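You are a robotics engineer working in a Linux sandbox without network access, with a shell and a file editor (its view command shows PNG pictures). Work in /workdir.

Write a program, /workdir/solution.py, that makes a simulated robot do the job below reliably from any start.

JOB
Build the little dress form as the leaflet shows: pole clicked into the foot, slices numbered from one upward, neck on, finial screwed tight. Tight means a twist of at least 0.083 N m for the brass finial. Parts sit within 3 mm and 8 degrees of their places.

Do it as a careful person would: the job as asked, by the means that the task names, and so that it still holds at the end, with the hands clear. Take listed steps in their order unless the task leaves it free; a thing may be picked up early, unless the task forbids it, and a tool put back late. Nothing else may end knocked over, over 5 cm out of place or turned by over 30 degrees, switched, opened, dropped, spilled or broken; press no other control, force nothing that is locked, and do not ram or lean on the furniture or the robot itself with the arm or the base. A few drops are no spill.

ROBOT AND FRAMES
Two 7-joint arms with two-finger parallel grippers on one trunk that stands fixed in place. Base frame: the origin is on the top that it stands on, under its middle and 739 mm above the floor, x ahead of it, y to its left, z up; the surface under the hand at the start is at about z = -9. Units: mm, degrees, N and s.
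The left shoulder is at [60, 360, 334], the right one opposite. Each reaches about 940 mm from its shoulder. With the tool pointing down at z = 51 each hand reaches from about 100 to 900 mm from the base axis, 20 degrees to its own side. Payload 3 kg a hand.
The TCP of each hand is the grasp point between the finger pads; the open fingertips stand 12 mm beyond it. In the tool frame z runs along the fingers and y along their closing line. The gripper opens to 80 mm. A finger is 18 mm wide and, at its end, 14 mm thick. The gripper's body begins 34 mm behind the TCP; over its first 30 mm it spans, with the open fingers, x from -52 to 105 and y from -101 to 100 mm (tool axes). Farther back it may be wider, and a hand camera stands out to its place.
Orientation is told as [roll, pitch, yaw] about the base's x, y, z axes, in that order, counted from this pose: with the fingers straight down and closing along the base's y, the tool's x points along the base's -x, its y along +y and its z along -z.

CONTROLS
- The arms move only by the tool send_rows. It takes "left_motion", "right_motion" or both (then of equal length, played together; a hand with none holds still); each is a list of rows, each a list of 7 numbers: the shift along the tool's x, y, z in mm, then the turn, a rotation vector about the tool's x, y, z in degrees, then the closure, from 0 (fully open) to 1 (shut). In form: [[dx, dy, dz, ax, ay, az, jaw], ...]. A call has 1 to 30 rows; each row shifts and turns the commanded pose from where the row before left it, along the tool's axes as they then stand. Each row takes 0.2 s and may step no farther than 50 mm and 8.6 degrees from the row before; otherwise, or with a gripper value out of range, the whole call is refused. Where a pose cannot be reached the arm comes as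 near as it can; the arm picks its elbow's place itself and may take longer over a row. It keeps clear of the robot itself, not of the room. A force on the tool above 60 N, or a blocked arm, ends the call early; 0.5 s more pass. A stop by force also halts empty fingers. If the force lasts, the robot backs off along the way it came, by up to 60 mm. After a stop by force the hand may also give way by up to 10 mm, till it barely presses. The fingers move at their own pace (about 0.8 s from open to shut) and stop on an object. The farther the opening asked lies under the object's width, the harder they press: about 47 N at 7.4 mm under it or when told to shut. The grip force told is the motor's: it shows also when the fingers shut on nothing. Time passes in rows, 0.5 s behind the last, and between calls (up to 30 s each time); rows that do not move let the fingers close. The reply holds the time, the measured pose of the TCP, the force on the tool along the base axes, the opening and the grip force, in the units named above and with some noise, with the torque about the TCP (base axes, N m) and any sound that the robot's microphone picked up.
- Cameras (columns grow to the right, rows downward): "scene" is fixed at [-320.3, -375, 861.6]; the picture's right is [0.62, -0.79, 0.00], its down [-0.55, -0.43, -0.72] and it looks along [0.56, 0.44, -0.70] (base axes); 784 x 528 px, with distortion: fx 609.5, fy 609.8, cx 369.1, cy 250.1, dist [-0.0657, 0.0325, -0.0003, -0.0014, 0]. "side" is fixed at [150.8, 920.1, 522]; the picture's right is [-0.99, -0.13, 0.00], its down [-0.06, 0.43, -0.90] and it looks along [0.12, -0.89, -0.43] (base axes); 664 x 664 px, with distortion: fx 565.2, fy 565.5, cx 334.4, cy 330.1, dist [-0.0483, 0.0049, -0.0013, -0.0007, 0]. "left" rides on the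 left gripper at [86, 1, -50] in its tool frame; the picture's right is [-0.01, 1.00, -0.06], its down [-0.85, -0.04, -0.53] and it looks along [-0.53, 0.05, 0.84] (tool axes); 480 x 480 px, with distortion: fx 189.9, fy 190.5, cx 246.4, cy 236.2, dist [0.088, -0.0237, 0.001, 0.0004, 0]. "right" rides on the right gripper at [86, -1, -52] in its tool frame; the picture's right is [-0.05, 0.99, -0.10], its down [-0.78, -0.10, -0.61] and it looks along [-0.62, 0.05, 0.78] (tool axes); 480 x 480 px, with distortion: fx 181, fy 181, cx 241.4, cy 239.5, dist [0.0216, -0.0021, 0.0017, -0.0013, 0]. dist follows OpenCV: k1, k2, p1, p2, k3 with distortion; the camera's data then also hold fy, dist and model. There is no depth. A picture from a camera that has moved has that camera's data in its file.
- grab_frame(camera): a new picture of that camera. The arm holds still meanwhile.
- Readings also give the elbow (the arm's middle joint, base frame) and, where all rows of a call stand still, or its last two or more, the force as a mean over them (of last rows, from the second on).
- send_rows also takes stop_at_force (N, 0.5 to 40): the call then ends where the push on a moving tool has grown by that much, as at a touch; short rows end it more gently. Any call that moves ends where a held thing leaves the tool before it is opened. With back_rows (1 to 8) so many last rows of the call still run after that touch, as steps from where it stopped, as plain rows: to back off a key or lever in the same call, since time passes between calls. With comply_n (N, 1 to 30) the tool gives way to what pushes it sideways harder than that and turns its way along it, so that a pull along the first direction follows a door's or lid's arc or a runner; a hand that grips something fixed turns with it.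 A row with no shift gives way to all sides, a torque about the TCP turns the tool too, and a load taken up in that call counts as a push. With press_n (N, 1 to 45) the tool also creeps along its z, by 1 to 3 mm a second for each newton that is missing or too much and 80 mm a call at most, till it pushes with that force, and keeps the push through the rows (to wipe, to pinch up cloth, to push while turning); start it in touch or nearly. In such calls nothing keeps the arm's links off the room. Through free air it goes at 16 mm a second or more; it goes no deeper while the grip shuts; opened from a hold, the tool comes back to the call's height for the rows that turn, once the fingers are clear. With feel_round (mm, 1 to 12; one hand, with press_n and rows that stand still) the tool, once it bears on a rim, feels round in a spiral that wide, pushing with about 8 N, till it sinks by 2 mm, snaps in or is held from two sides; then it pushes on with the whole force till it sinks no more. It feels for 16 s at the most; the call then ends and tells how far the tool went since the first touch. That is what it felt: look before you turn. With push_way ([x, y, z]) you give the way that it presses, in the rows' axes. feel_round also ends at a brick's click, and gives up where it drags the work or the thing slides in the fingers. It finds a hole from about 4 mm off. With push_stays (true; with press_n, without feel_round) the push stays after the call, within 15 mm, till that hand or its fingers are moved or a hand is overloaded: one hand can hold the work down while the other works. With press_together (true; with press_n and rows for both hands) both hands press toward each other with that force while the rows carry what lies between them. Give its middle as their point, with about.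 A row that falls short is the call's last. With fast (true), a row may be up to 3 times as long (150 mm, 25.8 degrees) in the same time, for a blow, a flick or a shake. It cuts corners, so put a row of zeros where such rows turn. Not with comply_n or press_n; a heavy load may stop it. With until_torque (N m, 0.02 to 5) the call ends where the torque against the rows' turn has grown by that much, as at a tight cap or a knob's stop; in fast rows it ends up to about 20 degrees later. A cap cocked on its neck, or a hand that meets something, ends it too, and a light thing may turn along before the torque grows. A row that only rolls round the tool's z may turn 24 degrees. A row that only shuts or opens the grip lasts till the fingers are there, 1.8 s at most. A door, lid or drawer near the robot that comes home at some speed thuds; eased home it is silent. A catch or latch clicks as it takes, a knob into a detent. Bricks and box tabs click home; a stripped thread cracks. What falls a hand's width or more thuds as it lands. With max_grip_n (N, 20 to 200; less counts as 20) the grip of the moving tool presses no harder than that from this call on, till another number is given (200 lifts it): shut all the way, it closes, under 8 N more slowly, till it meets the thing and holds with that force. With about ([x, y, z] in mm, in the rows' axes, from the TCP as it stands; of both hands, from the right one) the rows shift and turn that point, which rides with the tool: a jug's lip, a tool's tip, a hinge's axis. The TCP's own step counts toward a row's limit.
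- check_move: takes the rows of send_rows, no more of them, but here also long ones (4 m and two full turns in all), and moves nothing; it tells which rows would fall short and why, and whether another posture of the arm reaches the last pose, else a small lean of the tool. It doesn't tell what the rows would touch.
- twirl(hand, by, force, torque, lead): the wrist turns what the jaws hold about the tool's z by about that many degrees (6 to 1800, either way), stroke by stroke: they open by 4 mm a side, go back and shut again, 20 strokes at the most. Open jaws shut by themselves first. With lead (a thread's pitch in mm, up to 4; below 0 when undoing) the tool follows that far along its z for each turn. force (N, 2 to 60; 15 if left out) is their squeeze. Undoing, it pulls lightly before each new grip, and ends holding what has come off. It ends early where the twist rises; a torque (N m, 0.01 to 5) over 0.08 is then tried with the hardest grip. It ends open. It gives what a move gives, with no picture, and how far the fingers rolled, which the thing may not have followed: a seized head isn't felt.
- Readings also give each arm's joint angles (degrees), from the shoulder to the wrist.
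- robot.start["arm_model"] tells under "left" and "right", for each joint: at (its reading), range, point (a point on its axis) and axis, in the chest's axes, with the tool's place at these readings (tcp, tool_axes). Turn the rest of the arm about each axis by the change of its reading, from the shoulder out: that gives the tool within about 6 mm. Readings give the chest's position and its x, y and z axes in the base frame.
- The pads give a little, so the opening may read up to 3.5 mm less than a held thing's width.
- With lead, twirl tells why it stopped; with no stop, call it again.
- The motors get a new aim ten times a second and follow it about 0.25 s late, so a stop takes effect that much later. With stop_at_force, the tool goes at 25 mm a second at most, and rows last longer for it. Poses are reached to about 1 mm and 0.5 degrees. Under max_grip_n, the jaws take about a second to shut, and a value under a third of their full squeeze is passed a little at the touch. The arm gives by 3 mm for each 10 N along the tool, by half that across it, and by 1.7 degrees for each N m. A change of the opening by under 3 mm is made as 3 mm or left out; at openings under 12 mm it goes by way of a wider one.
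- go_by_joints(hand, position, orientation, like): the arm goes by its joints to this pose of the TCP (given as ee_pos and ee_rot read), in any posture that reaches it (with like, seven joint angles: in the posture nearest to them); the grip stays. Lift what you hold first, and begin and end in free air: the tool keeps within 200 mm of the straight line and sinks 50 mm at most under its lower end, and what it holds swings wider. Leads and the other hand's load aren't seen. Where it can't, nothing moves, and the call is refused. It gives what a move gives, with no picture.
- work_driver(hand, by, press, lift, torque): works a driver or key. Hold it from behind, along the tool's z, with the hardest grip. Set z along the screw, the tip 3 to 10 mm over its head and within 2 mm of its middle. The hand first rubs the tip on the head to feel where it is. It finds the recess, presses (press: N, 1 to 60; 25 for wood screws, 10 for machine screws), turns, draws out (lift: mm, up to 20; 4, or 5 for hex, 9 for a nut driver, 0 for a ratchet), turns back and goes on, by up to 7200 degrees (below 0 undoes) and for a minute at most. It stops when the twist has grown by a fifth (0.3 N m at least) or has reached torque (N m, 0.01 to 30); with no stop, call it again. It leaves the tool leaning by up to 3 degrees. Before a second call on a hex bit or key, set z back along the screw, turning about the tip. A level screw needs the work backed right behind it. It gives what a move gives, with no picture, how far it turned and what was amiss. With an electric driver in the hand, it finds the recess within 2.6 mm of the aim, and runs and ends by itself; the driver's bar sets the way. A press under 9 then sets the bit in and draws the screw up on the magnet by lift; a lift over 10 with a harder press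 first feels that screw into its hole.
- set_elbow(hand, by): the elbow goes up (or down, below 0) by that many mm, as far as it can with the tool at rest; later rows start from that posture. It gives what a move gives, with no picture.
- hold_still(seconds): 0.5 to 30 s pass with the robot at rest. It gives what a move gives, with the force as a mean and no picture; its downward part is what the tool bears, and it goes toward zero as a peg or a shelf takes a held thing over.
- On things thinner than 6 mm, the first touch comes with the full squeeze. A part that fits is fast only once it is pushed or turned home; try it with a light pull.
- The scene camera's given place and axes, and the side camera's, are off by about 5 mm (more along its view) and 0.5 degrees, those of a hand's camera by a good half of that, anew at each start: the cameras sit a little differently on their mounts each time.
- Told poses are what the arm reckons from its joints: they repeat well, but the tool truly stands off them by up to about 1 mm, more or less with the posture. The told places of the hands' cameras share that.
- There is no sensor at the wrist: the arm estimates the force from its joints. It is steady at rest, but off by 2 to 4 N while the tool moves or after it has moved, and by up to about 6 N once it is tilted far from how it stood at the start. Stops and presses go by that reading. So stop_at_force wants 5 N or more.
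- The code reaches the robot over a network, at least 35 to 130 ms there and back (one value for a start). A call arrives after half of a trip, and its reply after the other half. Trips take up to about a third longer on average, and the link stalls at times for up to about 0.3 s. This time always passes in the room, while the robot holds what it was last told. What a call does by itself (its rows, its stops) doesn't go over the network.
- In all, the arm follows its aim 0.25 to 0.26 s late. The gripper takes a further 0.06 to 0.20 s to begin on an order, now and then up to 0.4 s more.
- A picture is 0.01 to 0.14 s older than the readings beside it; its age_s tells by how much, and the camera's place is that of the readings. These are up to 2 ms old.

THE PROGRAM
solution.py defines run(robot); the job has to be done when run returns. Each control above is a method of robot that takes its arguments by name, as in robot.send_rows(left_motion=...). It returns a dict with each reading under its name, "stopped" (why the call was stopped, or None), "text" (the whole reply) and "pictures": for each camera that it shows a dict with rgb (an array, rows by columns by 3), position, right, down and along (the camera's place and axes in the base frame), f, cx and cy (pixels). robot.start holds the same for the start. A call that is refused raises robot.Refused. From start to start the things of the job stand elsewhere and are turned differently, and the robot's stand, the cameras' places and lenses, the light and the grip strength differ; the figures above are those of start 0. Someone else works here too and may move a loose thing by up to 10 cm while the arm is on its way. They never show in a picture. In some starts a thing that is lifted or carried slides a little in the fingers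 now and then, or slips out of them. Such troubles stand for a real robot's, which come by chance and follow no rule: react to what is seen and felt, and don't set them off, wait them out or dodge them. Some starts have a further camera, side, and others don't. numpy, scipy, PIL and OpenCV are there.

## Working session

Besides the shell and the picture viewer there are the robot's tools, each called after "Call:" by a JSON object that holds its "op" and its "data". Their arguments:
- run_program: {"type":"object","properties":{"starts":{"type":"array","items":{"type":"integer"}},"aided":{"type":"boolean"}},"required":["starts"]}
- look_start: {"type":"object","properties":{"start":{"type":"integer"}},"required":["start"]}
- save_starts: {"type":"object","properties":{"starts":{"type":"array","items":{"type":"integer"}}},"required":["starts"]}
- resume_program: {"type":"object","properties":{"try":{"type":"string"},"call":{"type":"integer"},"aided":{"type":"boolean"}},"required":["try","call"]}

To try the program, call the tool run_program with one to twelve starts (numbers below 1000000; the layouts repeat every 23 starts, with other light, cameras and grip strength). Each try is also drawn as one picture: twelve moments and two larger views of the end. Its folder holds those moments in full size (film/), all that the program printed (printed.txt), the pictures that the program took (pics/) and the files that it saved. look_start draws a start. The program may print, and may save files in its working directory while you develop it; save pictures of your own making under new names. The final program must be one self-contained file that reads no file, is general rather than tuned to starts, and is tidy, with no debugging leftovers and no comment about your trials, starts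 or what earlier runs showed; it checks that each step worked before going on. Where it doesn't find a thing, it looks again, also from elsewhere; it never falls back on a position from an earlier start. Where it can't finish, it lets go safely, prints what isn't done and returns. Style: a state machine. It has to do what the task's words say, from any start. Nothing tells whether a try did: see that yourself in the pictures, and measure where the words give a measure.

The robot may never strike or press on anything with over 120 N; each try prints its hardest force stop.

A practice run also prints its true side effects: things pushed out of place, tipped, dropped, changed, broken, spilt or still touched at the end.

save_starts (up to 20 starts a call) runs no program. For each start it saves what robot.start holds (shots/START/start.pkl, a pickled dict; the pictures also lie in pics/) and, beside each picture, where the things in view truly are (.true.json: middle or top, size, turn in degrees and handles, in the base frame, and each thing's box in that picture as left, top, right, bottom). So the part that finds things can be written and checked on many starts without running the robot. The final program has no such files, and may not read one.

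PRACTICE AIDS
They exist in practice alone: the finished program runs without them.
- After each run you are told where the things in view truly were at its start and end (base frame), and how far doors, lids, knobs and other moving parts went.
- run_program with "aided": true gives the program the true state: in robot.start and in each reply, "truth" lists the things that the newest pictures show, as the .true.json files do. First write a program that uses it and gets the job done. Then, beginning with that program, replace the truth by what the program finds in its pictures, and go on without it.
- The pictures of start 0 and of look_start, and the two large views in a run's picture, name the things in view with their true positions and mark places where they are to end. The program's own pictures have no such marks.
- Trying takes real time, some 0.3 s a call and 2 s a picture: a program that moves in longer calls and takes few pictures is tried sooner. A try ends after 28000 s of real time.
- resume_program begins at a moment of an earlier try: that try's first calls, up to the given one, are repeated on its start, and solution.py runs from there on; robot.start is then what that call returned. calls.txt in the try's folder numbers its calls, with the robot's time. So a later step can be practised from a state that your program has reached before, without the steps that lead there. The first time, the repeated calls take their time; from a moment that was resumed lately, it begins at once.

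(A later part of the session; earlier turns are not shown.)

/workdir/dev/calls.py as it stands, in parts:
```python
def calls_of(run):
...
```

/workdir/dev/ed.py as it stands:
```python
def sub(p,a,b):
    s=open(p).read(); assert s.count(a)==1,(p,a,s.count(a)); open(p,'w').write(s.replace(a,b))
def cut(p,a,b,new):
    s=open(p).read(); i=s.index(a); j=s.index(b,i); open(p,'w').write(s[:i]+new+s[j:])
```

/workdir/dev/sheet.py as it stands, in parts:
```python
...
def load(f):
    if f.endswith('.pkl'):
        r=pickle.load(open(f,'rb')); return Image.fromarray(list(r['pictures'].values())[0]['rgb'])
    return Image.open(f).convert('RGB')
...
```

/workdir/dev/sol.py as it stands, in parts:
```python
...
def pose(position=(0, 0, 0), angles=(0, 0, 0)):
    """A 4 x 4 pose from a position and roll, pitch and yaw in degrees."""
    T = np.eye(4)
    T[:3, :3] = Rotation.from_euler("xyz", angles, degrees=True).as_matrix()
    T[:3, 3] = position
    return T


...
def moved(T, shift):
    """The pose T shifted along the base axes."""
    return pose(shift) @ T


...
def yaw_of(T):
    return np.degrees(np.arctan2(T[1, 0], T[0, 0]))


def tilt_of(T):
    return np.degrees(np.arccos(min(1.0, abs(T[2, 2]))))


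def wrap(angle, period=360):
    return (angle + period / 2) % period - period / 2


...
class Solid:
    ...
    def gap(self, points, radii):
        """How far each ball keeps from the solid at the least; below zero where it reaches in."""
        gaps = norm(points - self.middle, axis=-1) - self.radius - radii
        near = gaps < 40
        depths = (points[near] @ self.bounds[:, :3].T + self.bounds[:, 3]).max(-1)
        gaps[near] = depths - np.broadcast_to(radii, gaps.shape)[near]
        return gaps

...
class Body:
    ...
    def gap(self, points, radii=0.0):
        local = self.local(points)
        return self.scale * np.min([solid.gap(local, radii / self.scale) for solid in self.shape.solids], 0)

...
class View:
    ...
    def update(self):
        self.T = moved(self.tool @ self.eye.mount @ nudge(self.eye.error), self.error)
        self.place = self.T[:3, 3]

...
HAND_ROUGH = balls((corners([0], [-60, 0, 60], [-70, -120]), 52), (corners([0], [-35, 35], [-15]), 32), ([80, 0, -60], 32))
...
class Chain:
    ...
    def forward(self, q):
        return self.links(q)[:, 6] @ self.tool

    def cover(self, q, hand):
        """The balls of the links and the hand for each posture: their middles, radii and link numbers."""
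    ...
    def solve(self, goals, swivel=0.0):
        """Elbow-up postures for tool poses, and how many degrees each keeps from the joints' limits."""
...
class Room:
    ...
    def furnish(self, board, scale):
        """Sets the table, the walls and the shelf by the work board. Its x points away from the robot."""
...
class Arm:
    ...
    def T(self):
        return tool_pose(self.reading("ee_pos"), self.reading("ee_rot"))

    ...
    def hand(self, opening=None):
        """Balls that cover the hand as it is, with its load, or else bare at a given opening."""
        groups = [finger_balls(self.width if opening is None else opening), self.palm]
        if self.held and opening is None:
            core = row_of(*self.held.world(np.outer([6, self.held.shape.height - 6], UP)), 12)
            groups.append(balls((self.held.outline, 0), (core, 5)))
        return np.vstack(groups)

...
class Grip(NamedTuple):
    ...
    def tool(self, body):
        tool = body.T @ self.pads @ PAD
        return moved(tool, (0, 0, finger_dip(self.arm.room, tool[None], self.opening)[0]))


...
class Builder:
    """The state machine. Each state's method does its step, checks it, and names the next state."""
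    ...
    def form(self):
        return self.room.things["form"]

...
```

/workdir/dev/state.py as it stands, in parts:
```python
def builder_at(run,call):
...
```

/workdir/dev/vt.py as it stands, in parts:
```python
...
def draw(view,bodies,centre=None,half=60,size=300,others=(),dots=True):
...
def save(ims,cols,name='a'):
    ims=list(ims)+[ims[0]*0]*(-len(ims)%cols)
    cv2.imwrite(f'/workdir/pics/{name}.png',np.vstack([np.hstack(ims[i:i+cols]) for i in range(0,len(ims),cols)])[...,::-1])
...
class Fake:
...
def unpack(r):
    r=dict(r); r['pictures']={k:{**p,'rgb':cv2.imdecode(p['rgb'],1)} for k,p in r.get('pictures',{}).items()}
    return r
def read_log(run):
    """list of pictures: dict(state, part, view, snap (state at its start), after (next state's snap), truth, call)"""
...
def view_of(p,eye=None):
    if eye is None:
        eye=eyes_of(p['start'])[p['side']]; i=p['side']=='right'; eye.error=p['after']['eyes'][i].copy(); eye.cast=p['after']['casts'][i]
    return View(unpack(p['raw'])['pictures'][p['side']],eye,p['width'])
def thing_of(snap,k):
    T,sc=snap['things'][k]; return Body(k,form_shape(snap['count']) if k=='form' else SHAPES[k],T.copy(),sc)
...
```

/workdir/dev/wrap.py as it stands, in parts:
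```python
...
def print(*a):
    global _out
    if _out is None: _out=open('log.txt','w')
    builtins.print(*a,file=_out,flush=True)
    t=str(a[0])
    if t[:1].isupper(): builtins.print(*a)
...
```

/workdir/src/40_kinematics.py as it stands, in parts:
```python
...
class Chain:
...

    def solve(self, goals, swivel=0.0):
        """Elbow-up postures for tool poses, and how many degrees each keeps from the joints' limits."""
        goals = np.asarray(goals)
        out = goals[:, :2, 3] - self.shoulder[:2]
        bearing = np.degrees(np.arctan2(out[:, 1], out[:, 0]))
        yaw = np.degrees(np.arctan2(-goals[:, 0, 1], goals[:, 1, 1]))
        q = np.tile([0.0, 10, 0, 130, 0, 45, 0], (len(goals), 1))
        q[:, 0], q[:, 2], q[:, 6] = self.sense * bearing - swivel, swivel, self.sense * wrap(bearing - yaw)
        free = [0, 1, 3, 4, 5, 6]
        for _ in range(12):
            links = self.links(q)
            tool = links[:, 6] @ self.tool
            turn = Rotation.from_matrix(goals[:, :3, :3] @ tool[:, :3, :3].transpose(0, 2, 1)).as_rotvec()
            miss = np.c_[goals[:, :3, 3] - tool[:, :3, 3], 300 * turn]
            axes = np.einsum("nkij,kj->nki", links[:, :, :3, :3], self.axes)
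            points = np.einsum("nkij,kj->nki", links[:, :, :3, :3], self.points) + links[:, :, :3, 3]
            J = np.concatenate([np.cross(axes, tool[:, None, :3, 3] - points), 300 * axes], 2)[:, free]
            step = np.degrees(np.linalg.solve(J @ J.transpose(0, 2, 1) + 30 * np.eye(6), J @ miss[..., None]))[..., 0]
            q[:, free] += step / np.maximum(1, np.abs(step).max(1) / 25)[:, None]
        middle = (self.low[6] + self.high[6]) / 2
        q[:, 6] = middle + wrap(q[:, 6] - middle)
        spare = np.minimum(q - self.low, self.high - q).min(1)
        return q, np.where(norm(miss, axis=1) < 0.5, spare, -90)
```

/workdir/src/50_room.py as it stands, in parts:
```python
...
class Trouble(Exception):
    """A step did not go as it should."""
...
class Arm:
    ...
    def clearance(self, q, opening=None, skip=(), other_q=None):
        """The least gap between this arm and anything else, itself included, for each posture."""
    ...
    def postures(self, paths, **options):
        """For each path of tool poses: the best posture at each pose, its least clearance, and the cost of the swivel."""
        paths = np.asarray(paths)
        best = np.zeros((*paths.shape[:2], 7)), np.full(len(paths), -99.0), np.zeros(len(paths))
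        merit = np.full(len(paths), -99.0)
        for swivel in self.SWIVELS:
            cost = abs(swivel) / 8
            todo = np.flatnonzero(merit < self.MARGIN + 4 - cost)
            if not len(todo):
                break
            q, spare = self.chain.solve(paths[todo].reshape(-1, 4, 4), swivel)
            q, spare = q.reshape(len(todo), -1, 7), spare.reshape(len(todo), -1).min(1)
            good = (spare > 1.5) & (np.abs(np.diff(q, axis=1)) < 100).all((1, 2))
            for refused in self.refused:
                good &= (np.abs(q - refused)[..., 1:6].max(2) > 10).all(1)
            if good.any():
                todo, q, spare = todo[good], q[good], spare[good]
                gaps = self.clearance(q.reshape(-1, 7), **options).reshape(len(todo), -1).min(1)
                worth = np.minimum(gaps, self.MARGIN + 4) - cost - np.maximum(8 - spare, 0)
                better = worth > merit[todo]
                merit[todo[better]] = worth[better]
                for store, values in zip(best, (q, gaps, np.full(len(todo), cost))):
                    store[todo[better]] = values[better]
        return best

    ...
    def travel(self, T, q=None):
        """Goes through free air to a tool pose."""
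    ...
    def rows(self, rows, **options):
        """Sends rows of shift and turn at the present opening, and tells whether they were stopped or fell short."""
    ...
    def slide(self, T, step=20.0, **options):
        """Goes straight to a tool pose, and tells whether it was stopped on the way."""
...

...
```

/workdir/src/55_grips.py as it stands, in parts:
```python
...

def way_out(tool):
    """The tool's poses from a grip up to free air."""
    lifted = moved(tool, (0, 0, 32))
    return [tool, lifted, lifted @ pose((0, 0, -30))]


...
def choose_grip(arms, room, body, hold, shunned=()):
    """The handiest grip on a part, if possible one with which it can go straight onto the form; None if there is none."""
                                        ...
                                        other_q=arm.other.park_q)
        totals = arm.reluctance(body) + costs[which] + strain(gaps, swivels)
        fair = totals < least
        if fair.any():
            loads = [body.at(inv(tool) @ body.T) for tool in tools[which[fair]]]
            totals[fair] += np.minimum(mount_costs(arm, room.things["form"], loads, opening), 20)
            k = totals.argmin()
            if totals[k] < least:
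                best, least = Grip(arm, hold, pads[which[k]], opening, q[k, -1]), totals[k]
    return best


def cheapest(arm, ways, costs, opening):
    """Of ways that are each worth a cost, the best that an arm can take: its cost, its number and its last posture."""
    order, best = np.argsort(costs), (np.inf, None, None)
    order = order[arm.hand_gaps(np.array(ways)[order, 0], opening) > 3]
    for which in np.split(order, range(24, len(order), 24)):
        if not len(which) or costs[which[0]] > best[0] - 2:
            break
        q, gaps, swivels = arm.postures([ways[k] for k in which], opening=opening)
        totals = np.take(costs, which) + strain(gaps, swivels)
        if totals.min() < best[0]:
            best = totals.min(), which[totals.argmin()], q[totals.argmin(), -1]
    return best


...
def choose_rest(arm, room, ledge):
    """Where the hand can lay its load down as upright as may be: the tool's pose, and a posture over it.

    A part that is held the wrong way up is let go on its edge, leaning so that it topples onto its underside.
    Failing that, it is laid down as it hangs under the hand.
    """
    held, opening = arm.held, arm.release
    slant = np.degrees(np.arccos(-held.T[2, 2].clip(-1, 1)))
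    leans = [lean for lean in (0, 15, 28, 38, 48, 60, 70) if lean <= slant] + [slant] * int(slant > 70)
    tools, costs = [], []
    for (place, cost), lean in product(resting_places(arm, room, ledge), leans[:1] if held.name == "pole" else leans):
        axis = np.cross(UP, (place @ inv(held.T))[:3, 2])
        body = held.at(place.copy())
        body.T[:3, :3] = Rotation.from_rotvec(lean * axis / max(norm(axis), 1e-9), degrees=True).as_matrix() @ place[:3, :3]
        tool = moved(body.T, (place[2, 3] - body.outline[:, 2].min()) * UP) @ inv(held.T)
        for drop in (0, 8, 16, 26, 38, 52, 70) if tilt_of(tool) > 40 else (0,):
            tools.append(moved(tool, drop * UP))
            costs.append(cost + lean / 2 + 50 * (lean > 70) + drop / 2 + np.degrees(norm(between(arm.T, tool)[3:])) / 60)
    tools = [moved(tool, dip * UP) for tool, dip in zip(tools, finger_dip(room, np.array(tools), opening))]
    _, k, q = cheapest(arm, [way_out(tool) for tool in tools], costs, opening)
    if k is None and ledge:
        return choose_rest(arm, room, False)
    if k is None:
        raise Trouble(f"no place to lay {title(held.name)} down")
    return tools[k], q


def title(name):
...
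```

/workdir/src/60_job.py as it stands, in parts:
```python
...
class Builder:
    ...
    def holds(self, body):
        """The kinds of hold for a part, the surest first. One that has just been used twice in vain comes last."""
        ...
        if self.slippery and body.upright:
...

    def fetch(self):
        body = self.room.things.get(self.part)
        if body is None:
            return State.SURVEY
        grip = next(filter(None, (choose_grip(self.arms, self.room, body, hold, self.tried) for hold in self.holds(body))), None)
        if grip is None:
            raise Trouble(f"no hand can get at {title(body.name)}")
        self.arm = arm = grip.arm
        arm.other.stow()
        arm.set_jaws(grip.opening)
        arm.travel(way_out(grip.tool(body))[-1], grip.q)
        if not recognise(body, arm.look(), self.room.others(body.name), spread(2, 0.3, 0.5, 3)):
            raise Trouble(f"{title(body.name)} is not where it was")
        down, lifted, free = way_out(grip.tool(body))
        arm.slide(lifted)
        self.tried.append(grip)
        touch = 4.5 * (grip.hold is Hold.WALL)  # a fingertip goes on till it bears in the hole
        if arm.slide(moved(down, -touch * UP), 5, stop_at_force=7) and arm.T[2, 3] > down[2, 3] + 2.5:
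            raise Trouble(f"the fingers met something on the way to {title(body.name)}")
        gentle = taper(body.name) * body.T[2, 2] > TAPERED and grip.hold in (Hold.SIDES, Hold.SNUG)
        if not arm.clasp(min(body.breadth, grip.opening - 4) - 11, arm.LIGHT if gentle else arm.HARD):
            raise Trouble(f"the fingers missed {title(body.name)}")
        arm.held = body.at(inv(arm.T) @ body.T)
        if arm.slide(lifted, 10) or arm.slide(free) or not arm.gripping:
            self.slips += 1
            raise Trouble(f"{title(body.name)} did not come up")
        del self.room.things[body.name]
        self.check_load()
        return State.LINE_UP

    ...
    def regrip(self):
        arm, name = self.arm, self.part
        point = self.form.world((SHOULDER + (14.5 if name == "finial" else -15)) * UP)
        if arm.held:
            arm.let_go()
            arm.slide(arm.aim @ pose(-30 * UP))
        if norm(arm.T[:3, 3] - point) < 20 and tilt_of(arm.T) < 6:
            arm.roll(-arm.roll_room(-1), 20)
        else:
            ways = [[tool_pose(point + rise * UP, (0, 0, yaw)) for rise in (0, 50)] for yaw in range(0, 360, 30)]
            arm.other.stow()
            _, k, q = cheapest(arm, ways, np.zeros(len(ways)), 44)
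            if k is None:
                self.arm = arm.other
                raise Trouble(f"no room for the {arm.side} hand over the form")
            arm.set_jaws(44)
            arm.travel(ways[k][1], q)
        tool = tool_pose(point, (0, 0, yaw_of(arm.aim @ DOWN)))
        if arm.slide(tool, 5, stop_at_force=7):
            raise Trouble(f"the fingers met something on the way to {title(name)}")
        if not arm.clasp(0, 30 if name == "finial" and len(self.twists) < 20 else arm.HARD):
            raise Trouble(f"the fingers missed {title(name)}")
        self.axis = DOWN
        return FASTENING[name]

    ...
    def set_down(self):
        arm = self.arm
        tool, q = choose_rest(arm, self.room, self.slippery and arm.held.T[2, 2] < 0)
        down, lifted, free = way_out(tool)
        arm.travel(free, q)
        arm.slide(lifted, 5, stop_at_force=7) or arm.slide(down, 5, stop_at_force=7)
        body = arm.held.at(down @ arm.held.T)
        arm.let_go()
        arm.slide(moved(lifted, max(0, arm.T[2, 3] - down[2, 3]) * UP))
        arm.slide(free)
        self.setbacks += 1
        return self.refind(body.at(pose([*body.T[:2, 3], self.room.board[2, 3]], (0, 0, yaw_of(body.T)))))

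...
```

```bash
cd /workdir && ./py <<'E'
C=calls_of('059_start1070')
B=builder_at('059_start1070',176); a=B.arms[1]
for i in (172,174,175):
    q=np.array([C[i][2]['right_joint angles']]); print(i,q,C[i][1].get('like'))
    m,r,l=a.chain.cover(q,a.hand(64)); out=[]
    for b in a.room.stand+a.room.around+list(a.room.things.values()):
        for L in (3,4,5,6):
            g=b.gap(m[:,l==L],r[l==L]); i=g.argmin(); out.append((round(g.min()),b.name,L,int(i),m[0,l==L][i].round().tolist()))
    print(sorted(out,key=lambda x:x[0])[:7])
print(B.form.T[:3,3],B.form.scale,B.room.things['leaflet'].T[:3,3],yaw_of(B.room.things['leaflet'].T))
P=[p for p in read_log('059_start1070') if p['call'] in (173,179)]
save([draw(view_of(p),[B.form,B.room.things['leaflet']],None,240,480) for p in P],2)
E
grep -h "hardest press" -r runs/059_start10*/printed.txt | head; ls runs/059_start1070 runs/059_start1070/film
```

```text
172 [[  15.4   14.4   19.4  149.1  -15.2   18.2 -163.5]] [14.639294995656932, 14.506747926659482, 20.0, 149.0984134499837, -16.200710341619704, 17.909007591224086, -162.59059252792497]
[(17, 'form', 6, 42, [351.0, -34.0, 128.0]), (26, 'form', 4, 7, [288.0, -111.0, 280.0]), (41, 5, 6, 2, [414.0, -128.0, 76.0]), (42, 'holder', 6, 3, [419.0, -136.0, 62.0]), (52, 'stand', 4, 1, [296.0, -194.0, 456.0]), (52, 'form', 5, 1, [374.0, -128.0, 280.0]), (66, 'board', 4, 1, [296.0, -194.0, 456.0])]
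174 [[  18.8   20.    14.9  147.6  -20.9   14.2 -159.1]] None
[(5, 'form', 4, 7, [289.0, -119.0, 250.0]), (9, 'form', 6, 42, [351.0, -33.0, 98.0]), (20, 5, 6, 6, [419.0, -123.0, 32.0]), (29, 'holder', 6, 3, [419.0, -135.0, 32.0]), (37, 'board', 6, 15, [431.0, -128.0, 32.0]), (41, 'stand', 4, 7, [289.0, -119.0, 250.0]), (43, 'table', 6, 15, [431.0, -128.0, 32.0])]
175 [[  22.1   24.1   10.9  145.9  -24.9   10.7 -156. ]] None
[(-5, 'form', 4, 7, [292.0, -124.0, 227.0]), (6, 5, 6, 0, [418.0, -123.0, 11.0]), (7, 'form', 6, 42, [354.0, -30.0, 77.0]), (16, 'board', 6, 3, [423.0, -132.0, 11.0]), (22, 'table', 6, 3, [423.0, -132.0, 11.0]), (31, 'holder', 6, 5, [423.0, -132.0, 25.0]), (37, 'form', 5, 1, [379.0, -129.0, 228.0])]
[303.29 -77.2   -2.51] 1.0314861704167804 [495.21 -63.81  -7.22] -8.671468229438144
runs/059_start1070:
calls.txt
film
film.png
log.pkl
log.txt
pics
printed.txt
solution.py

runs/059_start1070/film:
00_0s.png
01_26s.png
02_73s.png
03_108s.png
04_135s.png
05_169s.png
06_211s.png
07_284s.png
08_353s.png
09_488s.png
10_618s.png
11_740s.png
```

View /workdir/pics/a.png

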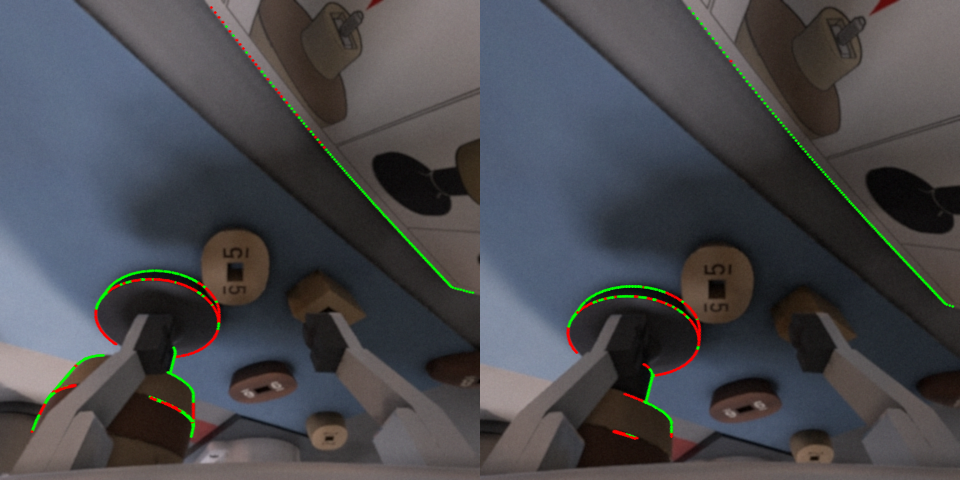

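```bash
cd /workdir && cat > dev/drift.py <<'E'
import glob, os
runs=[os.path.basename(os.path.dirname(f)) for f in sorted(glob.glob('/workdir/runs/05*/log.pkl'))]
D=[]
for run in runs:
    C=calls_of(run); rd=dict(C[0][2])
    for i,(name,kw,r,st) in enumerate(C[1:],1):
        if isinstance(r,str) or name=='grab_frame': continue
        if name=='send_rows':
            s=[k for k in kw if k.endswith('_motion')][0][:-7]; m=np.array(kw[s+'_motion'])
            D.append(dict(run=run,i=i,state=st[0],s=s,q0=np.array(rd[s+'_joint angles']),q1=np.array(r[s+'_joint angles']),n=len(m),d=np.subtract(r[s+'_ee_pos'],rd[s+'_ee_pos']),turn=np.abs(m[:,3:6].sum(0)).max(),dt=r['clock']-rd['clock']))
        rd.update(r)
pickle.dump(D,open('/workdir/dev/drift.pkl','wb'))
big=[d for d in D if abs(d['q1'][2]-d['q0'][2])>2.5 or (abs(d['q0'][2])>15 and norm(d['d'])>20)]
print(len(D),len(big))
for d in big[:400:7]: print(d['run'][-4:],d['i'],d['state'],d['s'][0],d['q0'].round().astype(int),'dq3 %.1f'%(d['q1'][2]-d['q0'][2]),'n',d['n'],d['d'].round(),'turn %.0f'%d['turn'])
E
./py < dev/drift.py
```

```text
10967 1392
1023 58 line_up r [ 46  -4  -3 139  -1  46  35] dq3 6.9 n 4 [-66. -11.  -2.] turn 0
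1023 145 regrip r [ 40 -12   8 149   3  43  89] dq3 -30.8 n 13 [-0.  0.  0.] turn 260
1023 182 screw r [  73  -12  -26  150   -8   41 -170] dq3 27.0 n 30 [-1. -0. -1.] turn 240
1023 221 regrip r [ 52 -11  -4 149  -1  42  85] dq3 -29.3 n 13 [-0. -0. -0.] turn 260
1023 248 screw r [  83  -13  -36  149  -12   42 -167] dq3 3.1 n 30 [-0.  0.  0.] turn 240
1023 341 inspect r [  77  -12  -29  150   -9   42 -177] dq3 2.1 n 3 [-0. -0. 48.] turn 0
1024 195 fetch l [60 60 19 81 17 32 95] dq3 0.0 n 4 [ 0.  0. 31.] turn 0
1024 272 screw r [  60  -19  -12  159   -6   40 -162] dq3 40.1 n 30 [-0. -0. -1.] turn 240
1024 310 regrip r [ 25 -21  26 158  14  42  79] dq3 -41.9 n 13 [ 0.  0. -0.] turn 260
1024 351 inspect r [  65  -20  -16  159   -9   40 -156] dq3 1.2 n 3 [ 0. -1. 46.] turn 0
1025 127 fetch l [ 77  10   5 161  47  22  24] dq3 -2.5 n 2 [ 9. -2. 28.] turn 0
1025 259 fetch l [ 60  52  -2  94 -52  10 -85] dq3 2.7 n 4 [ 0.  0. 34.] turn 0
1025 346 screw l [ 44 -12  14 150   4  42  83] dq3 -25.7 n 30 [ 0. -0. -1.] turn 240
1025 383 regrip l [  66  -13   -9  150   -3   43 -174] dq3 29.4 n 13 [ 1.  0. -0.] turn 260
1025 415 regrip l [  61  -13   -4  150   -1   43 -171] dq3 32.1 n 13 [0. 0. 0.] turn 260
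1025 453 screw l [ 27 -14  31 149  10  43  84] dq3 -11.7 n 30 [-0.  0. -0.] turn 240
1026 138 fetch l [   2   22    9  150  -24    8 -132] dq3 6.6 n 4 [ 0. -0. 32.] turn 0
1026 281 fetch r [ 55  80  54  41 -56  76 -77] dq3 -1.3 n 2 [ -2.  -2. -30.] turn 0
1026 306 screw r [  44   13   15  121   -4   47 -173] dq3 -22.7 n 30 [ 0.  0. -0.] turn 240
1026 339 screw r [  47   13   12  120   -4   47 -169] dq3 -25.6 n 30 [ 0. -0. -1.] turn 240
1026 377 regrip r [ 62  12  -3 120   1  48 -87] dq3 12.4 n 5 [ 0. -0. -0.] turn 100
1026 409 regrip r [ 74  12 -16 120   4  48  19] dq3 21.6 n 10 [ 1.  0. -0.] turn 200
1027 66 line_up r [ 52  -6   1 142   1  45 -53] dq3 -3.5 n 4 [ 20. -64.  -5.] turn 2
1027 168 fetch l [  8  42  36 116 -42  36 -56] dq3 2.9 n 2 [-0.  0. 30.] turn 0
1027 331 regrip r [ 37 -11   9 150   3  41  81] dq3 -25.8 n 13 [ 0. -0. -1.] turn 260
1027 369 screw r [  66  -11  -20  150   -6   40 -168] dq3 23.8 n 30 [-0.  1. -1.] turn 240
1027 407 regrip r [ 58 -11 -12 150  -4  41 -71] dq3 -8.6 n 5 [0. 0. 1.] turn 100
1028 168 fetch l [  78   39  -12  110   14   33 -198] dq3 4.1 n 7 [  1.   0. -31.] turn 0
1028 299 regrip r [ 37 -18  11 158   5  40  76] dq3 -42.0 n 13 [-0.  0. -0.] turn 260
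1028 332 regrip r [ 42 -18   6 158   2  40  73] dq3 -41.8 n 13 [-0.  0. -0.] turn 260
1028 369 screw r [  86  -22  -42  157  -22   42 -169] dq3 39.9 n 30 [ 0.  0. -1.] turn 240
1029 65 line_up r [ 61  -3  -2 140   0  43 -49] dq3 -2.9 n 4 [ 20. -64.  -0.] turn 0
1029 104 line_up r [ 62  -3  -4 139   0  44 -49] dq3 -2.7 n 4 [ 20. -61.  -2.] turn 0
1029 196 fetch l [ 62  46   5 104  68   8  64] dq3 -3.0 n 4 [ 0. -0. 34.] turn 0
1029 313 regrip r [ 49  -8   4 147   1  41  86] dq3 -19.4 n 13 [-0. -0. -1.] turn 260
1029 351 screw r [  75   -8  -23  148   -5   39 -173] dq3 17.3 n 30 [ 0.  1. -1.] turn 240
1029 387 inspect r [  71   -7  -19  148   -4   39 -154] dq3 1.2 n 3 [-1. -0. 46.] turn 0
1031 200 fetch r [-32  -1 -10 172 -64   8 -64] dq3 -2.9 n 2 [ -1.  -4. -30.] turn 0
1031 276 screw r [  81  -39  -44  165  -34   51 -151] dq3 45.3 n 28 [ 0. -0. -1.] turn 224
1031 311 regrip r [ 40 -31   3 166   2  45  63] dq3 -49.4 n 12 [0. 0. 0.] turn 240
1031 346 screw r [  88  -44  -51  164  -41   55 -154] dq3 47.7 n 30 [ 0.  0. -0.] turn 240
1032 105 fetch r [  50    8    2  171   -2    2 -169] dq3 3.7 n 2 [ 0.  1. 30.] turn 0
1032 162 fetch l [  1  16   7 162  76  10 -39] dq3 -3.7 n 4 [-1.  1. 32.] turn 0
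1032 347 regrip l [  40   -5    4  144    1   41 -178] dq3 15.0 n 13 [ 0.  0. -0.] turn 260
1032 385 screw l [ 16  -5  28 144   4  40  84] dq3 -11.8 n 30 [-0.  0. -1.] turn 240
1032 423 leave l [ 15 -10  29 141   7  48  68] dq3 -1.1 n 2 [ 0.  0. 40.] turn 0
1033 137 fetch r [ 64  11  -1 162 -26  13  35] dq3 4.0 n 2 [-2.  4. 30.] turn 0
1033 294 screw r [  63  -11  -20  149   -6   41 -163] dq3 3.8 n 30 [-0.  0. -0.] turn 240
1033 331 regrip r [  59  -11  -16  149   -5   42 -149] dq3 -3.8 n 2 [ 0.  0. -0.] turn 40
1033 364 regrip r [ 36 -11   7 149   2  42  86] dq3 -28.9 n 13 [-0.  0. -0.] turn 260
1033 402 screw r [  71  -12  -28  149   -8   41 -170] dq3 25.6 n 30 [ 0.  0. -1.] turn 240
1034 60 fetch l [  0  14   3 155  29  12  97] dq3 -3.6 n 2 [-1.  4. 29.] turn 0
1034 155 fetch r [  21    9   -9  166   17    5 -186] dq3 -10.5 n 2 [-0.  0. 29.] turn 0
1034 340 screw r [  47   -2    2  140    0   42 -170] dq3 8.1 n 30 [ 0.  0. -0.] turn 240
1034 379 regrip r [ 30  -3  18 140   1  43  89] dq3 -5.9 n 13 [-0. -0. -0.] turn 260
1034 427 screw r [  34   -2   15  140    1   42 -173] dq3 6.3 n 30 [ 0. -0. -1.] turn 240
1035 94 fetch l [  75   10    3  170    0    1 -206] dq3 -7.0 n 7 [  0.  -1. -32.] turn 0
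1035 125 inspect l [ 53   0   7 143  -7  44 -29] dq3 -6.6 n 3 [-0.  0. 59.] turn 0
```

```bash
cd /workdir && ./py <<'E'
D=pickle.load(open('/workdir/dev/drift.pkl','rb'))
B=builder_at('059_start1070',176); chains={a.side:a.chain for a in B.arms}
def follow(ch,q,goals,steps,W=np.ones(7)):
    q=q.copy()
    for k in list(range(steps,0,-1))+[1,1]:
        links=ch.links(q); tool=links[:,6]@ch.tool
        turn=Rotation.from_matrix(goals[:,:3,:3]@tool[:,:3,:3].transpose(0,2,1)).as_rotvec()
        miss=np.c_[goals[:,:3,3]-tool[:,:3,3],300*turn]/k
        axes=np.einsum("nkij,kj->nki",links[:,:,:3,:3],ch.axes)
        points=np.einsum("nkij,kj->nki",links[:,:,:3,:3],ch.points)+links[:,:,:3,3]
        J=np.concatenate([np.cross(axes,tool[:,None,:3,3]-points),300*axes],2)
        q+=np.degrees(np.linalg.solve(J@J.transpose(0,2,1)+30*np.diag(W),J@miss[...,None]))[...,0]
    return q
for steps in (1,6):
  for s in ('left','right'):
    E=[d for d in D if d['s']==s and d['turn']<30 and norm(d['d'])>20]
    q0=np.array([d['q0'] for d in E]); q1=np.array([d['q1'] for d in E]); ch=chains[s]
    p=follow(ch,q0,ch.forward(q1),steps)
    e=(p-q1)[:,2]; r=(q1-q0)[:,2]
    print(steps,s,len(E),'raw',np.percentile(abs(r),[50,90,99,100]),'model',np.percentile(abs(e),[50,90,99,100]))
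    for k in np.argsort(-abs(e))[:4]: print('  ',E[k]['run'],E[k]['i'],E[k]['state'],q0[k].round(),r[k].round(1),e[k].round(1),E[k]['d'].round())
print(ch.low,ch.high)
E
grep -n "postures(\|\.solve(" src/*.py
```

```text
1 left 1072 raw [ 0.5   3.5   6.72 23.1 ] model [0.22 0.61 4.37 6.83]
   051_start1035 125 inspect [ 53.   0.   7. 143.  -7.  44. -29.] -6.6 6.8 [-0.  0. 59.]
   051_start1035 141 line_up [ 54.  -2.   8. 138.   1.  42. -34.] -8.3 6.4 [ 1. 59. -2.]
   051_start1032 168 line_up [ 37.   2.   7. 132.  -0.  46.   2.] -5.8 6.0 [-42.  37.  -2.]
   059_start1061 117 recover [ -1.   2.  -6. 170.  28.  52.   5.] 4.4 -6.0 [ 0.  0. 40.]
1 right 2164 raw [ 0.4   3.7   8.14 19.3 ] model [ 0.22  0.68  4.04 16.81]
   052_start1030 1 fetch [ 32.   1.   4. 128.  -0.  51.  37.] -1.5 16.8 [-361.    4. -154.]
   053_start1037 294 fetch [ -3.  -1.  -6. 170.  56.  16.  44.] 8.7 -6.9 [  1.   7. -29.]
   059_start1060 189 fetch [ -3.  -1.  -5. 170.  55.  17.  44.] 8.7 -6.7 [  1.   7. -30.]
   053_start1046 191 fetch [ 14.   5.  -5. 165.  26.  39.  33.] 8.1 -6.5 [  0.  -0. -34.]
6 left 1072 raw [ 0.5   3.5   6.72 23.1 ] model [0.22 0.53 4.32 6.65]
   051_start1035 125 inspect [ 53.   0.   7. 143.  -7.  44. -29.] -6.6 6.6 [-0.  0. 59.]
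   051_start1035 141 line_up [ 54.  -2.   8. 138.   1.  42. -34.] -8.3 6.2 [ 1. 59. -2.]
   051_start1032 168 line_up [ 37.   2.   7. 132.  -0.  46.   2.] -5.8 5.9 [-42.  37.  -2.]
   051_start1035 94 fetch [  75.   10.    3.  170.    0.    1. -206.] -7.0 5.4 [  0.  -1. -32.]
6 right 2164 raw [ 0.4   3.7   8.14 19.3 ] model [ 0.2   0.48  3.68 16.49]
   052_start1030 1 fetch [ 32.   1.   4. 128.  -0.  51.  37.] -1.5 16.5 [-361.    4. -154.]
   059_start1066 242 fetch [  6.   5.  -6. 158. -77.  28. -12.] 4.6 -6.4 [  5. -15. -27.]
   053_start1040 122 fetch [  70.    3.   -6.  165.  -55.   14. -148.] 3.3 -6.3 [  7.  -2. -30.]
   059_start1069 65 line_up [ 48.  -4.  -5. 138.  -1.  46.  36.] 9.0 -6.1 [-66. -13.  -2.]
[-164.  -99. -164.    6. -164.  -33. -209.] [164.  99. 164. 174. 164. 179. 119.]
src/30_views.py:184:        step = slack * np.linalg.solve(normal * np.outer(slack, slack), pull * slack)
src/40_kinematics.py:107:            step = np.degrees(np.linalg.solve(J @ J.transpose(0, 2, 1) + 30 * np.eye(6), J @ miss[..., None]))[..., 0]
src/50_room.py:86:        self.park_q = self.chain.solve([self.park])[0][0]
src/50_room.py:147:    def postures(self, paths, **options):
src/50_room.py:157:            q, spare = self.chain.solve(paths[todo].reshape(-1, 4, 4), swivel)
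src/50_room.py:191:        q, gaps, _ = self.postures(np.array([T for T in poses if T[2, 3] < 480])[:, None])
src/50_room.py:228:            q, gaps, _ = self.postures([[T]])
src/55_grips.py:104:    _, gaps, costs = arm.postures(ways.reshape(-1, 3, 4, 4), opening=opening, other_q=arm.other.park_q)
src/55_grips.py:146:        q, gaps, swivels = arm.postures([way_out(tool) for tool in tools[which]], opening=opening, skip=skip,
src/55_grips.py:166:        q, gaps, swivels = arm.postures([ways[k] for k in which], opening=opening)
src/60_job.py:93:                q, gaps, _ = arm.postures([[T]])
src/60_job.py:172:        q, gaps, costs = arm.postures(ways, opening=arm.release)
```

```bash
cd /workdir && cat > dev/close.py <<'E'
import glob, os, sys
from multiprocessing import Pool
pat=sys.argv[1] if len(sys.argv)>1 else '05*'
def one(run):
    C=calls_of(run); B=Builder(Fake(unpack(C[0][2]))); out=[]; dev=[]; press=set()
    for i,(name,kw,r,st) in enumerate(C[1:],1):
        if isinstance(r,str) or name=='grab_frame' or st[1].get('board') is None: continue
        press|={l for l in r['text'].split('\n') if 'hardest' in l}
        sn=st[1]; s=kw.get('hand') or ([k[:-7] for k in kw if k.endswith('_motion')]+[None])[0]
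        if s is None: continue
        a=B.arms[s=='right']; q=np.array([r[s+'_joint angles']])
        if name=='go_by_joints' and not r['stopped']: dev.append((np.abs(q[0]-kw['like'])[[1,3,4,5]].max().round(1),run,i,st[0],q[0].round(),np.round(kw['like'])))
        if getattr(B,'sn',None) is not sn:
            B.sn=sn; B.room.furnish(sn['board'],sn['scale']); B.room.things={k:thing_of(sn,k) for k in sn['things'] if k in('form','leaflet','pole')}
        m,rr,l=a.chain.cover(q,HAND_ROUGH); mv=(l>=2)&(l<6)
        g,n=min((b.gap(m[:,mv],rr[mv]).min().round(),b.name) for b in B.room.stand+B.room.around+list(B.room.things.values()))
        out.append((float(g),n,run,i,st[0]))
    best={}
    for o in sorted(out,reverse=True): best[o[1],o[4]]=o
    return list(best.values()),dev,press
runs=[os.path.basename(os.path.dirname(f)) for f in sorted(glob.glob(f'/workdir/runs/{pat}/log.pkl'))]
with Pool(2) as p: R=p.map(one,runs)
for o in sorted(sum([r[0] for r in R],[]))[:16]: print(o)
for o in sorted(sum([r[1] for r in R],[]),key=lambda o:-o[0])[:8]: print(*o)
print([(run,r[2]) for run,r in zip(runs,R) if r[2]])
E
./py '05*' < dev/close.py
```

```text
(-5.0, 'form', '059_start1070', 175, 'fetch')
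(-2.0, 'form', '059_start1063', 121, 'fetch')
(4.0, 'form', '059_start1068', 208, 'fetch')
(7.0, 'form', '051_start1027', 164, 'fetch')
(10.0, 'form', '053_start1040', 142, 'fetch')
(10.0, 'form', '053_start1043', 163, 'fetch')
(10.0, 'form', '059_start1062', 90, 'fetch')
(10.0, 'form', '059_start1066', 184, 'fetch')
(11.0, 'form', '051_start1029', 133, 'fetch')
(12.0, 'form', '053_start1039', 90, 'fetch')
(12.0, 'form', '053_start1046', 54, 'fetch')
(13.0, 'form', '051_start1031', 72, 'fetch')
(13.0, 'form', '059_start1065', 171, 'fetch')
(13.0, 'form', '059_start1069', 56, 'fetch')
(14.0, 'form', '051_start1028', 168, 'fetch')
(15.0, 'form', '053_start1037', 235, 'fetch')
6.0 051_start1026 279 fetch [ 55.  80.  54.  41. -56.  76. -77.] [ 54.  82.  60.  41. -62.  77. -75.]
4.7 051_start1031 87 fetch [  78.   21.    3.  139.    3.   12. -193.] [  82.   21.    0.  139.    7.   11. -197.]
4.4 051_start1033 80 fetch [  69.   64.    4.   57.   -4.   60. -112.] [  72.   63.    0.   57.   -0.   60. -114.]
4.1 051_start1028 183 fetch [  70.   54.    2.   83.  -31.   19. -121.] [  72.   54.    0.   83.  -27.   18. -123.]
4.0 051_start1034 130 fetch [  70.   40.    3.  102.   -1.   29. -189.] [  73.   40.    0.  102.    3.   29. -192.]
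3.9 051_start1027 181 fetch [  66.   26.    4.  127.   -4.   27. -153.] [  70.   26.    0.  127.    0.   27. -156.]
3.6 053_start1037 52 fetch [ 55.   4.   7. 166.  -4.  11. -24.] [ 63.   4.   0. 166.   0.  11. -27.]
3.6 059_start1060 257 fetch [  51.   48.    4.   85.   -4.   47. -185.] [  54.   48.    0.   85.    0.   47. -188.]
[('059_start1070', {'hardest press of base, trunk or arm so far: 62 N'})]
```

```bash
cd /workdir && cp -r src dev/keep/src_w10a && python3 - <<'E'
exec(open('dev/ed.py').read())
k='src/40_kinematics.py'
t=open(k).read()
i=t.index("    def solve(self, goals")
t=t[:i]+'''    def follow(self, q, goals, free=slice(None), rounds=6):
        """The postures that the free joints reach from given ones with the least motion, as they do in rows.

        Also tells how many degrees each keeps from the joints' limits; that is below zero where the tool misses its goal.
        """
        q, goals = np.array(q, float), np.asarray(goals)
        for _ in range(rounds):
            links = self.links(q)
            tool = links[:, 6] @ self.tool
            turn = Rotation.from_matrix(goals[:, :3, :3] @ tool[:, :3, :3].transpose(0, 2, 1)).as_rotvec()
            miss = np.c_[goals[:, :3, 3] - tool[:, :3, 3], 300 * turn]
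            axes = np.einsum("nkij,kj->nki", links[:, :, :3, :3], self.axes)
            points = np.einsum("nkij,kj->nki", links[:, :, :3, :3], self.points) + links[:, :, :3, 3]
            J = np.concatenate([np.cross(axes, tool[:, None, :3, 3] - points), 300 * axes], 2)[:, free]
            step = np.degrees(np.linalg.solve(J @ J.transpose(0, 2, 1) + 30 * np.eye(J.shape[1]), J @ miss[..., None]))[..., 0]
            q[:, free] += step / np.maximum(1, np.abs(step).max(1) / 25)[:, None]
        spare = np.minimum(q - self.low, self.high - q).min(1)
        return q, np.where(norm(miss, axis=1) < 0.5, spare, -90)

    def solve(self, goals, swivel=0.0):
        """Elbow-up postures for tool poses, and how many degrees each keeps from the joints' limits."""
        goals = np.asarray(goals)
        out = goals[:, :2, 3] - self.shoulder[:2]
        bearing = np.degrees(np.arctan2(out[:, 1], out[:, 0]))
        yaw = np.degrees(np.arctan2(-goals[:, 0, 1], goals[:, 1, 1]))
        q = np.tile([0.0, 10, 0, 130, 0, 45, 0], (len(goals), 1))
        q[:, 0], q[:, 2], q[:, 6] = self.sense * bearing - swivel, swivel, self.sense * wrap(bearing - yaw)
        free = [0, 1, 3, 4, 5, 6]
        q, _ = self.follow(q, goals, free, 11)
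        middle = (self.low[6] + self.high[6]) / 2
        q[:, 6] = middle + wrap(q[:, 6] - middle)
        return self.follow(q, goals, free, 1)


'''
open(k,'w').write(t)
r='src/50_room.py'
sub(r,'''        """For each path of tool poses: the best posture at each pose, its least clearance, and the cost of the swivel."""
''','''        """For each path of tool poses: the best posture at each pose, its least clearance, and the cost of the swivel.

        The arm comes to the first pose by its joints, and goes on from there in rows.
        """
''')
sub(r,'''            q, spare = self.chain.solve(paths[todo].reshape(-1, 4, 4), swivel)
            q, spare = q.reshape(len(todo), -1, 7), spare.reshape(len(todo), -1).min(1)
            good = (spare > 1.5) & (np.abs(np.diff(q, axis=1)) < 100).all((1, 2))
''','''            steps = [self.chain.solve(paths[todo, 0], swivel)]
            for goals in paths[todo, 1:].swapaxes(0, 1):
                steps.append(self.chain.follow(steps[-1][0], goals))
            q, spare = np.stack([step[0] for step in steps], 1), np.min([step[1] for step in steps], 0)
            good = spare > 1.5
''')
g='src/55_grips.py'
sub(g,'''def way_out(tool):
    """The tool's poses from a grip up to free air."""
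    lifted = moved(tool, (0, 0, 32))
    return [tool, lifted, lifted @ pose((0, 0, -30))]
''','''def way_down(tool):
    """The tool's poses from free air down to a grip."""
    lifted = moved(tool, (0, 0, 32))
    return [lifted @ pose((0, 0, -30)), lifted, tool]
''')
sub(g,"arm.postures([way_out(tool) for tool in tools[which]]","arm.postures([way_down(tool) for tool in tools[which]]")
sub(g,"opening, q[k, -1]), totals[k]","opening, q[k, 0]), totals[k]")
sub(g,"its cost, its number and its last posture","its cost, its number and its first posture")
sub(g,"np.array(ways)[order, 0], opening)","np.array(ways)[order, -1], opening)")
sub(g,"q[totals.argmin(), -1]","q[totals.argmin(), 0]")
sub(g,"[way_out(tool) for tool in tools], costs","[way_down(tool) for tool in tools], costs")
j='src/60_job.py'
sub(j,"arm.travel(way_out(grip.tool(body))[-1], grip.q)","arm.travel(way_down(grip.tool(body))[0], grip.q)")
sub(j,'''        down, lifted, free = way_out(grip.tool(body))
        arm.slide(lifted)
        self.tried.append(grip)
''','''        free, lifted, down = way_down(grip.tool(body))
        self.tried.append(grip)
        if arm.clearance(arm.chain.follow([arm.q], [down])[0], grip.opening, [body.name])[0] < -3:
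            raise Trouble(f"the {arm.side} arm has no room to come down to {title(body.name)}")
        arm.slide(lifted)
''')
sub(j,"for rise in (0, 50)] for yaw","for rise in (50, 0)] for yaw")
sub(j,"            arm.travel(ways[k][1], q)","            arm.travel(ways[k][0], q)")
sub(j,"        down, lifted, free = way_out(tool)","        free, lifted, down = way_down(tool)")
E
grep -n "way_out" src/*.py dev/*.py | head; cat > dev/regrip_all.py <<'E'
import glob, os, sys
from multiprocessing import Pool
def one(run):
    C=calls_of(run); out=[]; last=None
    B=Builder(Fake(unpack(C[0][2])))
    for i,(name,kw,r,st) in enumerate(C[1:],1):
        if st[0]=='fetch' and st[1] is not last:
            last=sn=st[1]; B.room.furnish(sn['board'],sn['scale']); B.count=sn['count']
            B.room.things={k:thing_of(sn,k) for k in sn['things'] if not isinstance(k,tuple)}
            body=B.room.things[B.part]
            g=next(filter(None,(choose_grip(B.arms,B.room,body,h,[]) for h in B.holds(body))),None)
            out.append((run[-4:],i,B.part,g and (g.hold.name,g.arm.side,round(tilt_of(g.tool(body))),round(g.q[2]))))
        if not isinstance(r,str) and name!='grab_frame': B.link.readings.update(r)
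    return out
runs=[os.path.basename(os.path.dirname(f)) for f in sorted(glob.glob('/workdir/runs/05[39]*/log.pkl'))]
t=time.time()
with Pool(2) as p: R=sum(p.map(one,runs),[])
print(len(R),time.time()-t); pickle.dump(R,open(f'/workdir/dev/{sys.argv[1]}.pkl','wb'))
E
./py new < dev/regrip_all.py; mv src src_new; cp -r dev/keep/src_w10a src; ./py old < dev/regrip_all.py; rm -r src; mv src_new src
python3 - <<'E'
import pickle
a,b=[pickle.load(open(f'/workdir/dev/{n}.pkl','rb')) for n in('old','new')]
d=[(x,y[3]) for x,y in zip(a,b) if x!=y]; print(len(d))
for x in d: print(x)
E
```

```text
dev/edges.py:8:    a=g.arm; tool=g.tool(b); a.held=room.things.pop(8).at(inv(tool)@b.T); F=way_out(tool)[-1]
dev/sol.py:1485:def way_out(tool):
dev/sol.py:1570:        q, gaps, swivels = arm.postures([way_out(tool) for tool in tools[which]], opening=opening, skip=skip,
dev/sol.py:1637:    _, k, q = cheapest(arm, [way_out(tool) for tool in tools], costs, opening)
dev/sol.py:1787:        arm.travel(way_out(grip.tool(body))[-1], grip.q)
dev/sol.py:1790:        down, lifted, free = way_out(grip.tool(body))
dev/sol.py:1932:        down, lifted, free = way_out(tool)
310 91.96757578849792
310 79.42686033248901
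20
(('1036', 163, 5, ('SIDES', 'left', 27, 0)), ('SIDES', 'right', 27, 0))
(('1037', 231, 7, None), ('WALL', 'right', 11, 40))
(('1038', 317, 7, ('SIDES', 'right', 18, 40)), ('SIDES', 'left', 45, 0))
(('1039', 86, 3, ('SIDES', 'right', 0, 20)), ('SIDES', 'right', 9, 0))
(('1040', 137, 4, ('SIDES', 'left', 0, 20)), ('SIDES', 'left', 0, 40))
(('1042', 151, 6, ('SIDES', 'left', 0, 0)), ('SIDES', 'right', 9, 0))
(('1042', 170, 7, ('SIDES', 'left', 0, 20)), ('SIDES', 'left', 9, 0))
(('1044', 155, 5, ('SIDES', 'left', 0, 0)), ('SIDES', 'right', 18, 0))
(('1045', 144, 5, ('SIDES', 'left', 0, 20)), ('SIDES', 'right', 27, 0))
(('1046', 91, 3, ('SIDES', 'right', 8, 0)), ('SIDES', 'right', 7, 0))
(('1062', 85, 3, ('SIDES', 'right', 0, 20)), ('SIDES', 'right', 9, 0))
(('1063', 116, 4, ('SIDES', 'right', 9, 20)), ('SIDES', 'right', 9, 40))
(('1065', 148, 6, ('SIDES', 'left', 0, 0)), ('SIDES', 'right', 9, 0))
(('1065', 167, 7, ('SIDES', 'left', 0, 20)), ('SIDES', 'left', 9, 0))
(('1066', 180, 5, ('SIDES', 'right', 9, 20)), ('SIDES', 'right', 18, 0))
(('1068', 203, 5, ('SIDES', 'left', 0, 20)), ('SIDES', 'left', 27, 0))
(('1068', 339, 'neck', ('SIDES', 'left', 27, -20)), ('SIDES', 'left', 27, 0))
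(('1069', 91, 3, ('SIDES', 'right', 8, 0)), ('SIDES', 'right', 7, 0))
(('1070', 170, 5, ('SIDES', 'right', 0, 20)), ('SIDES', 'left', 27, 0))
(('1070', 180, 5, ('SIDES', 'right', 0, 20)), ('SIDES', 'right', 27, 0))
```

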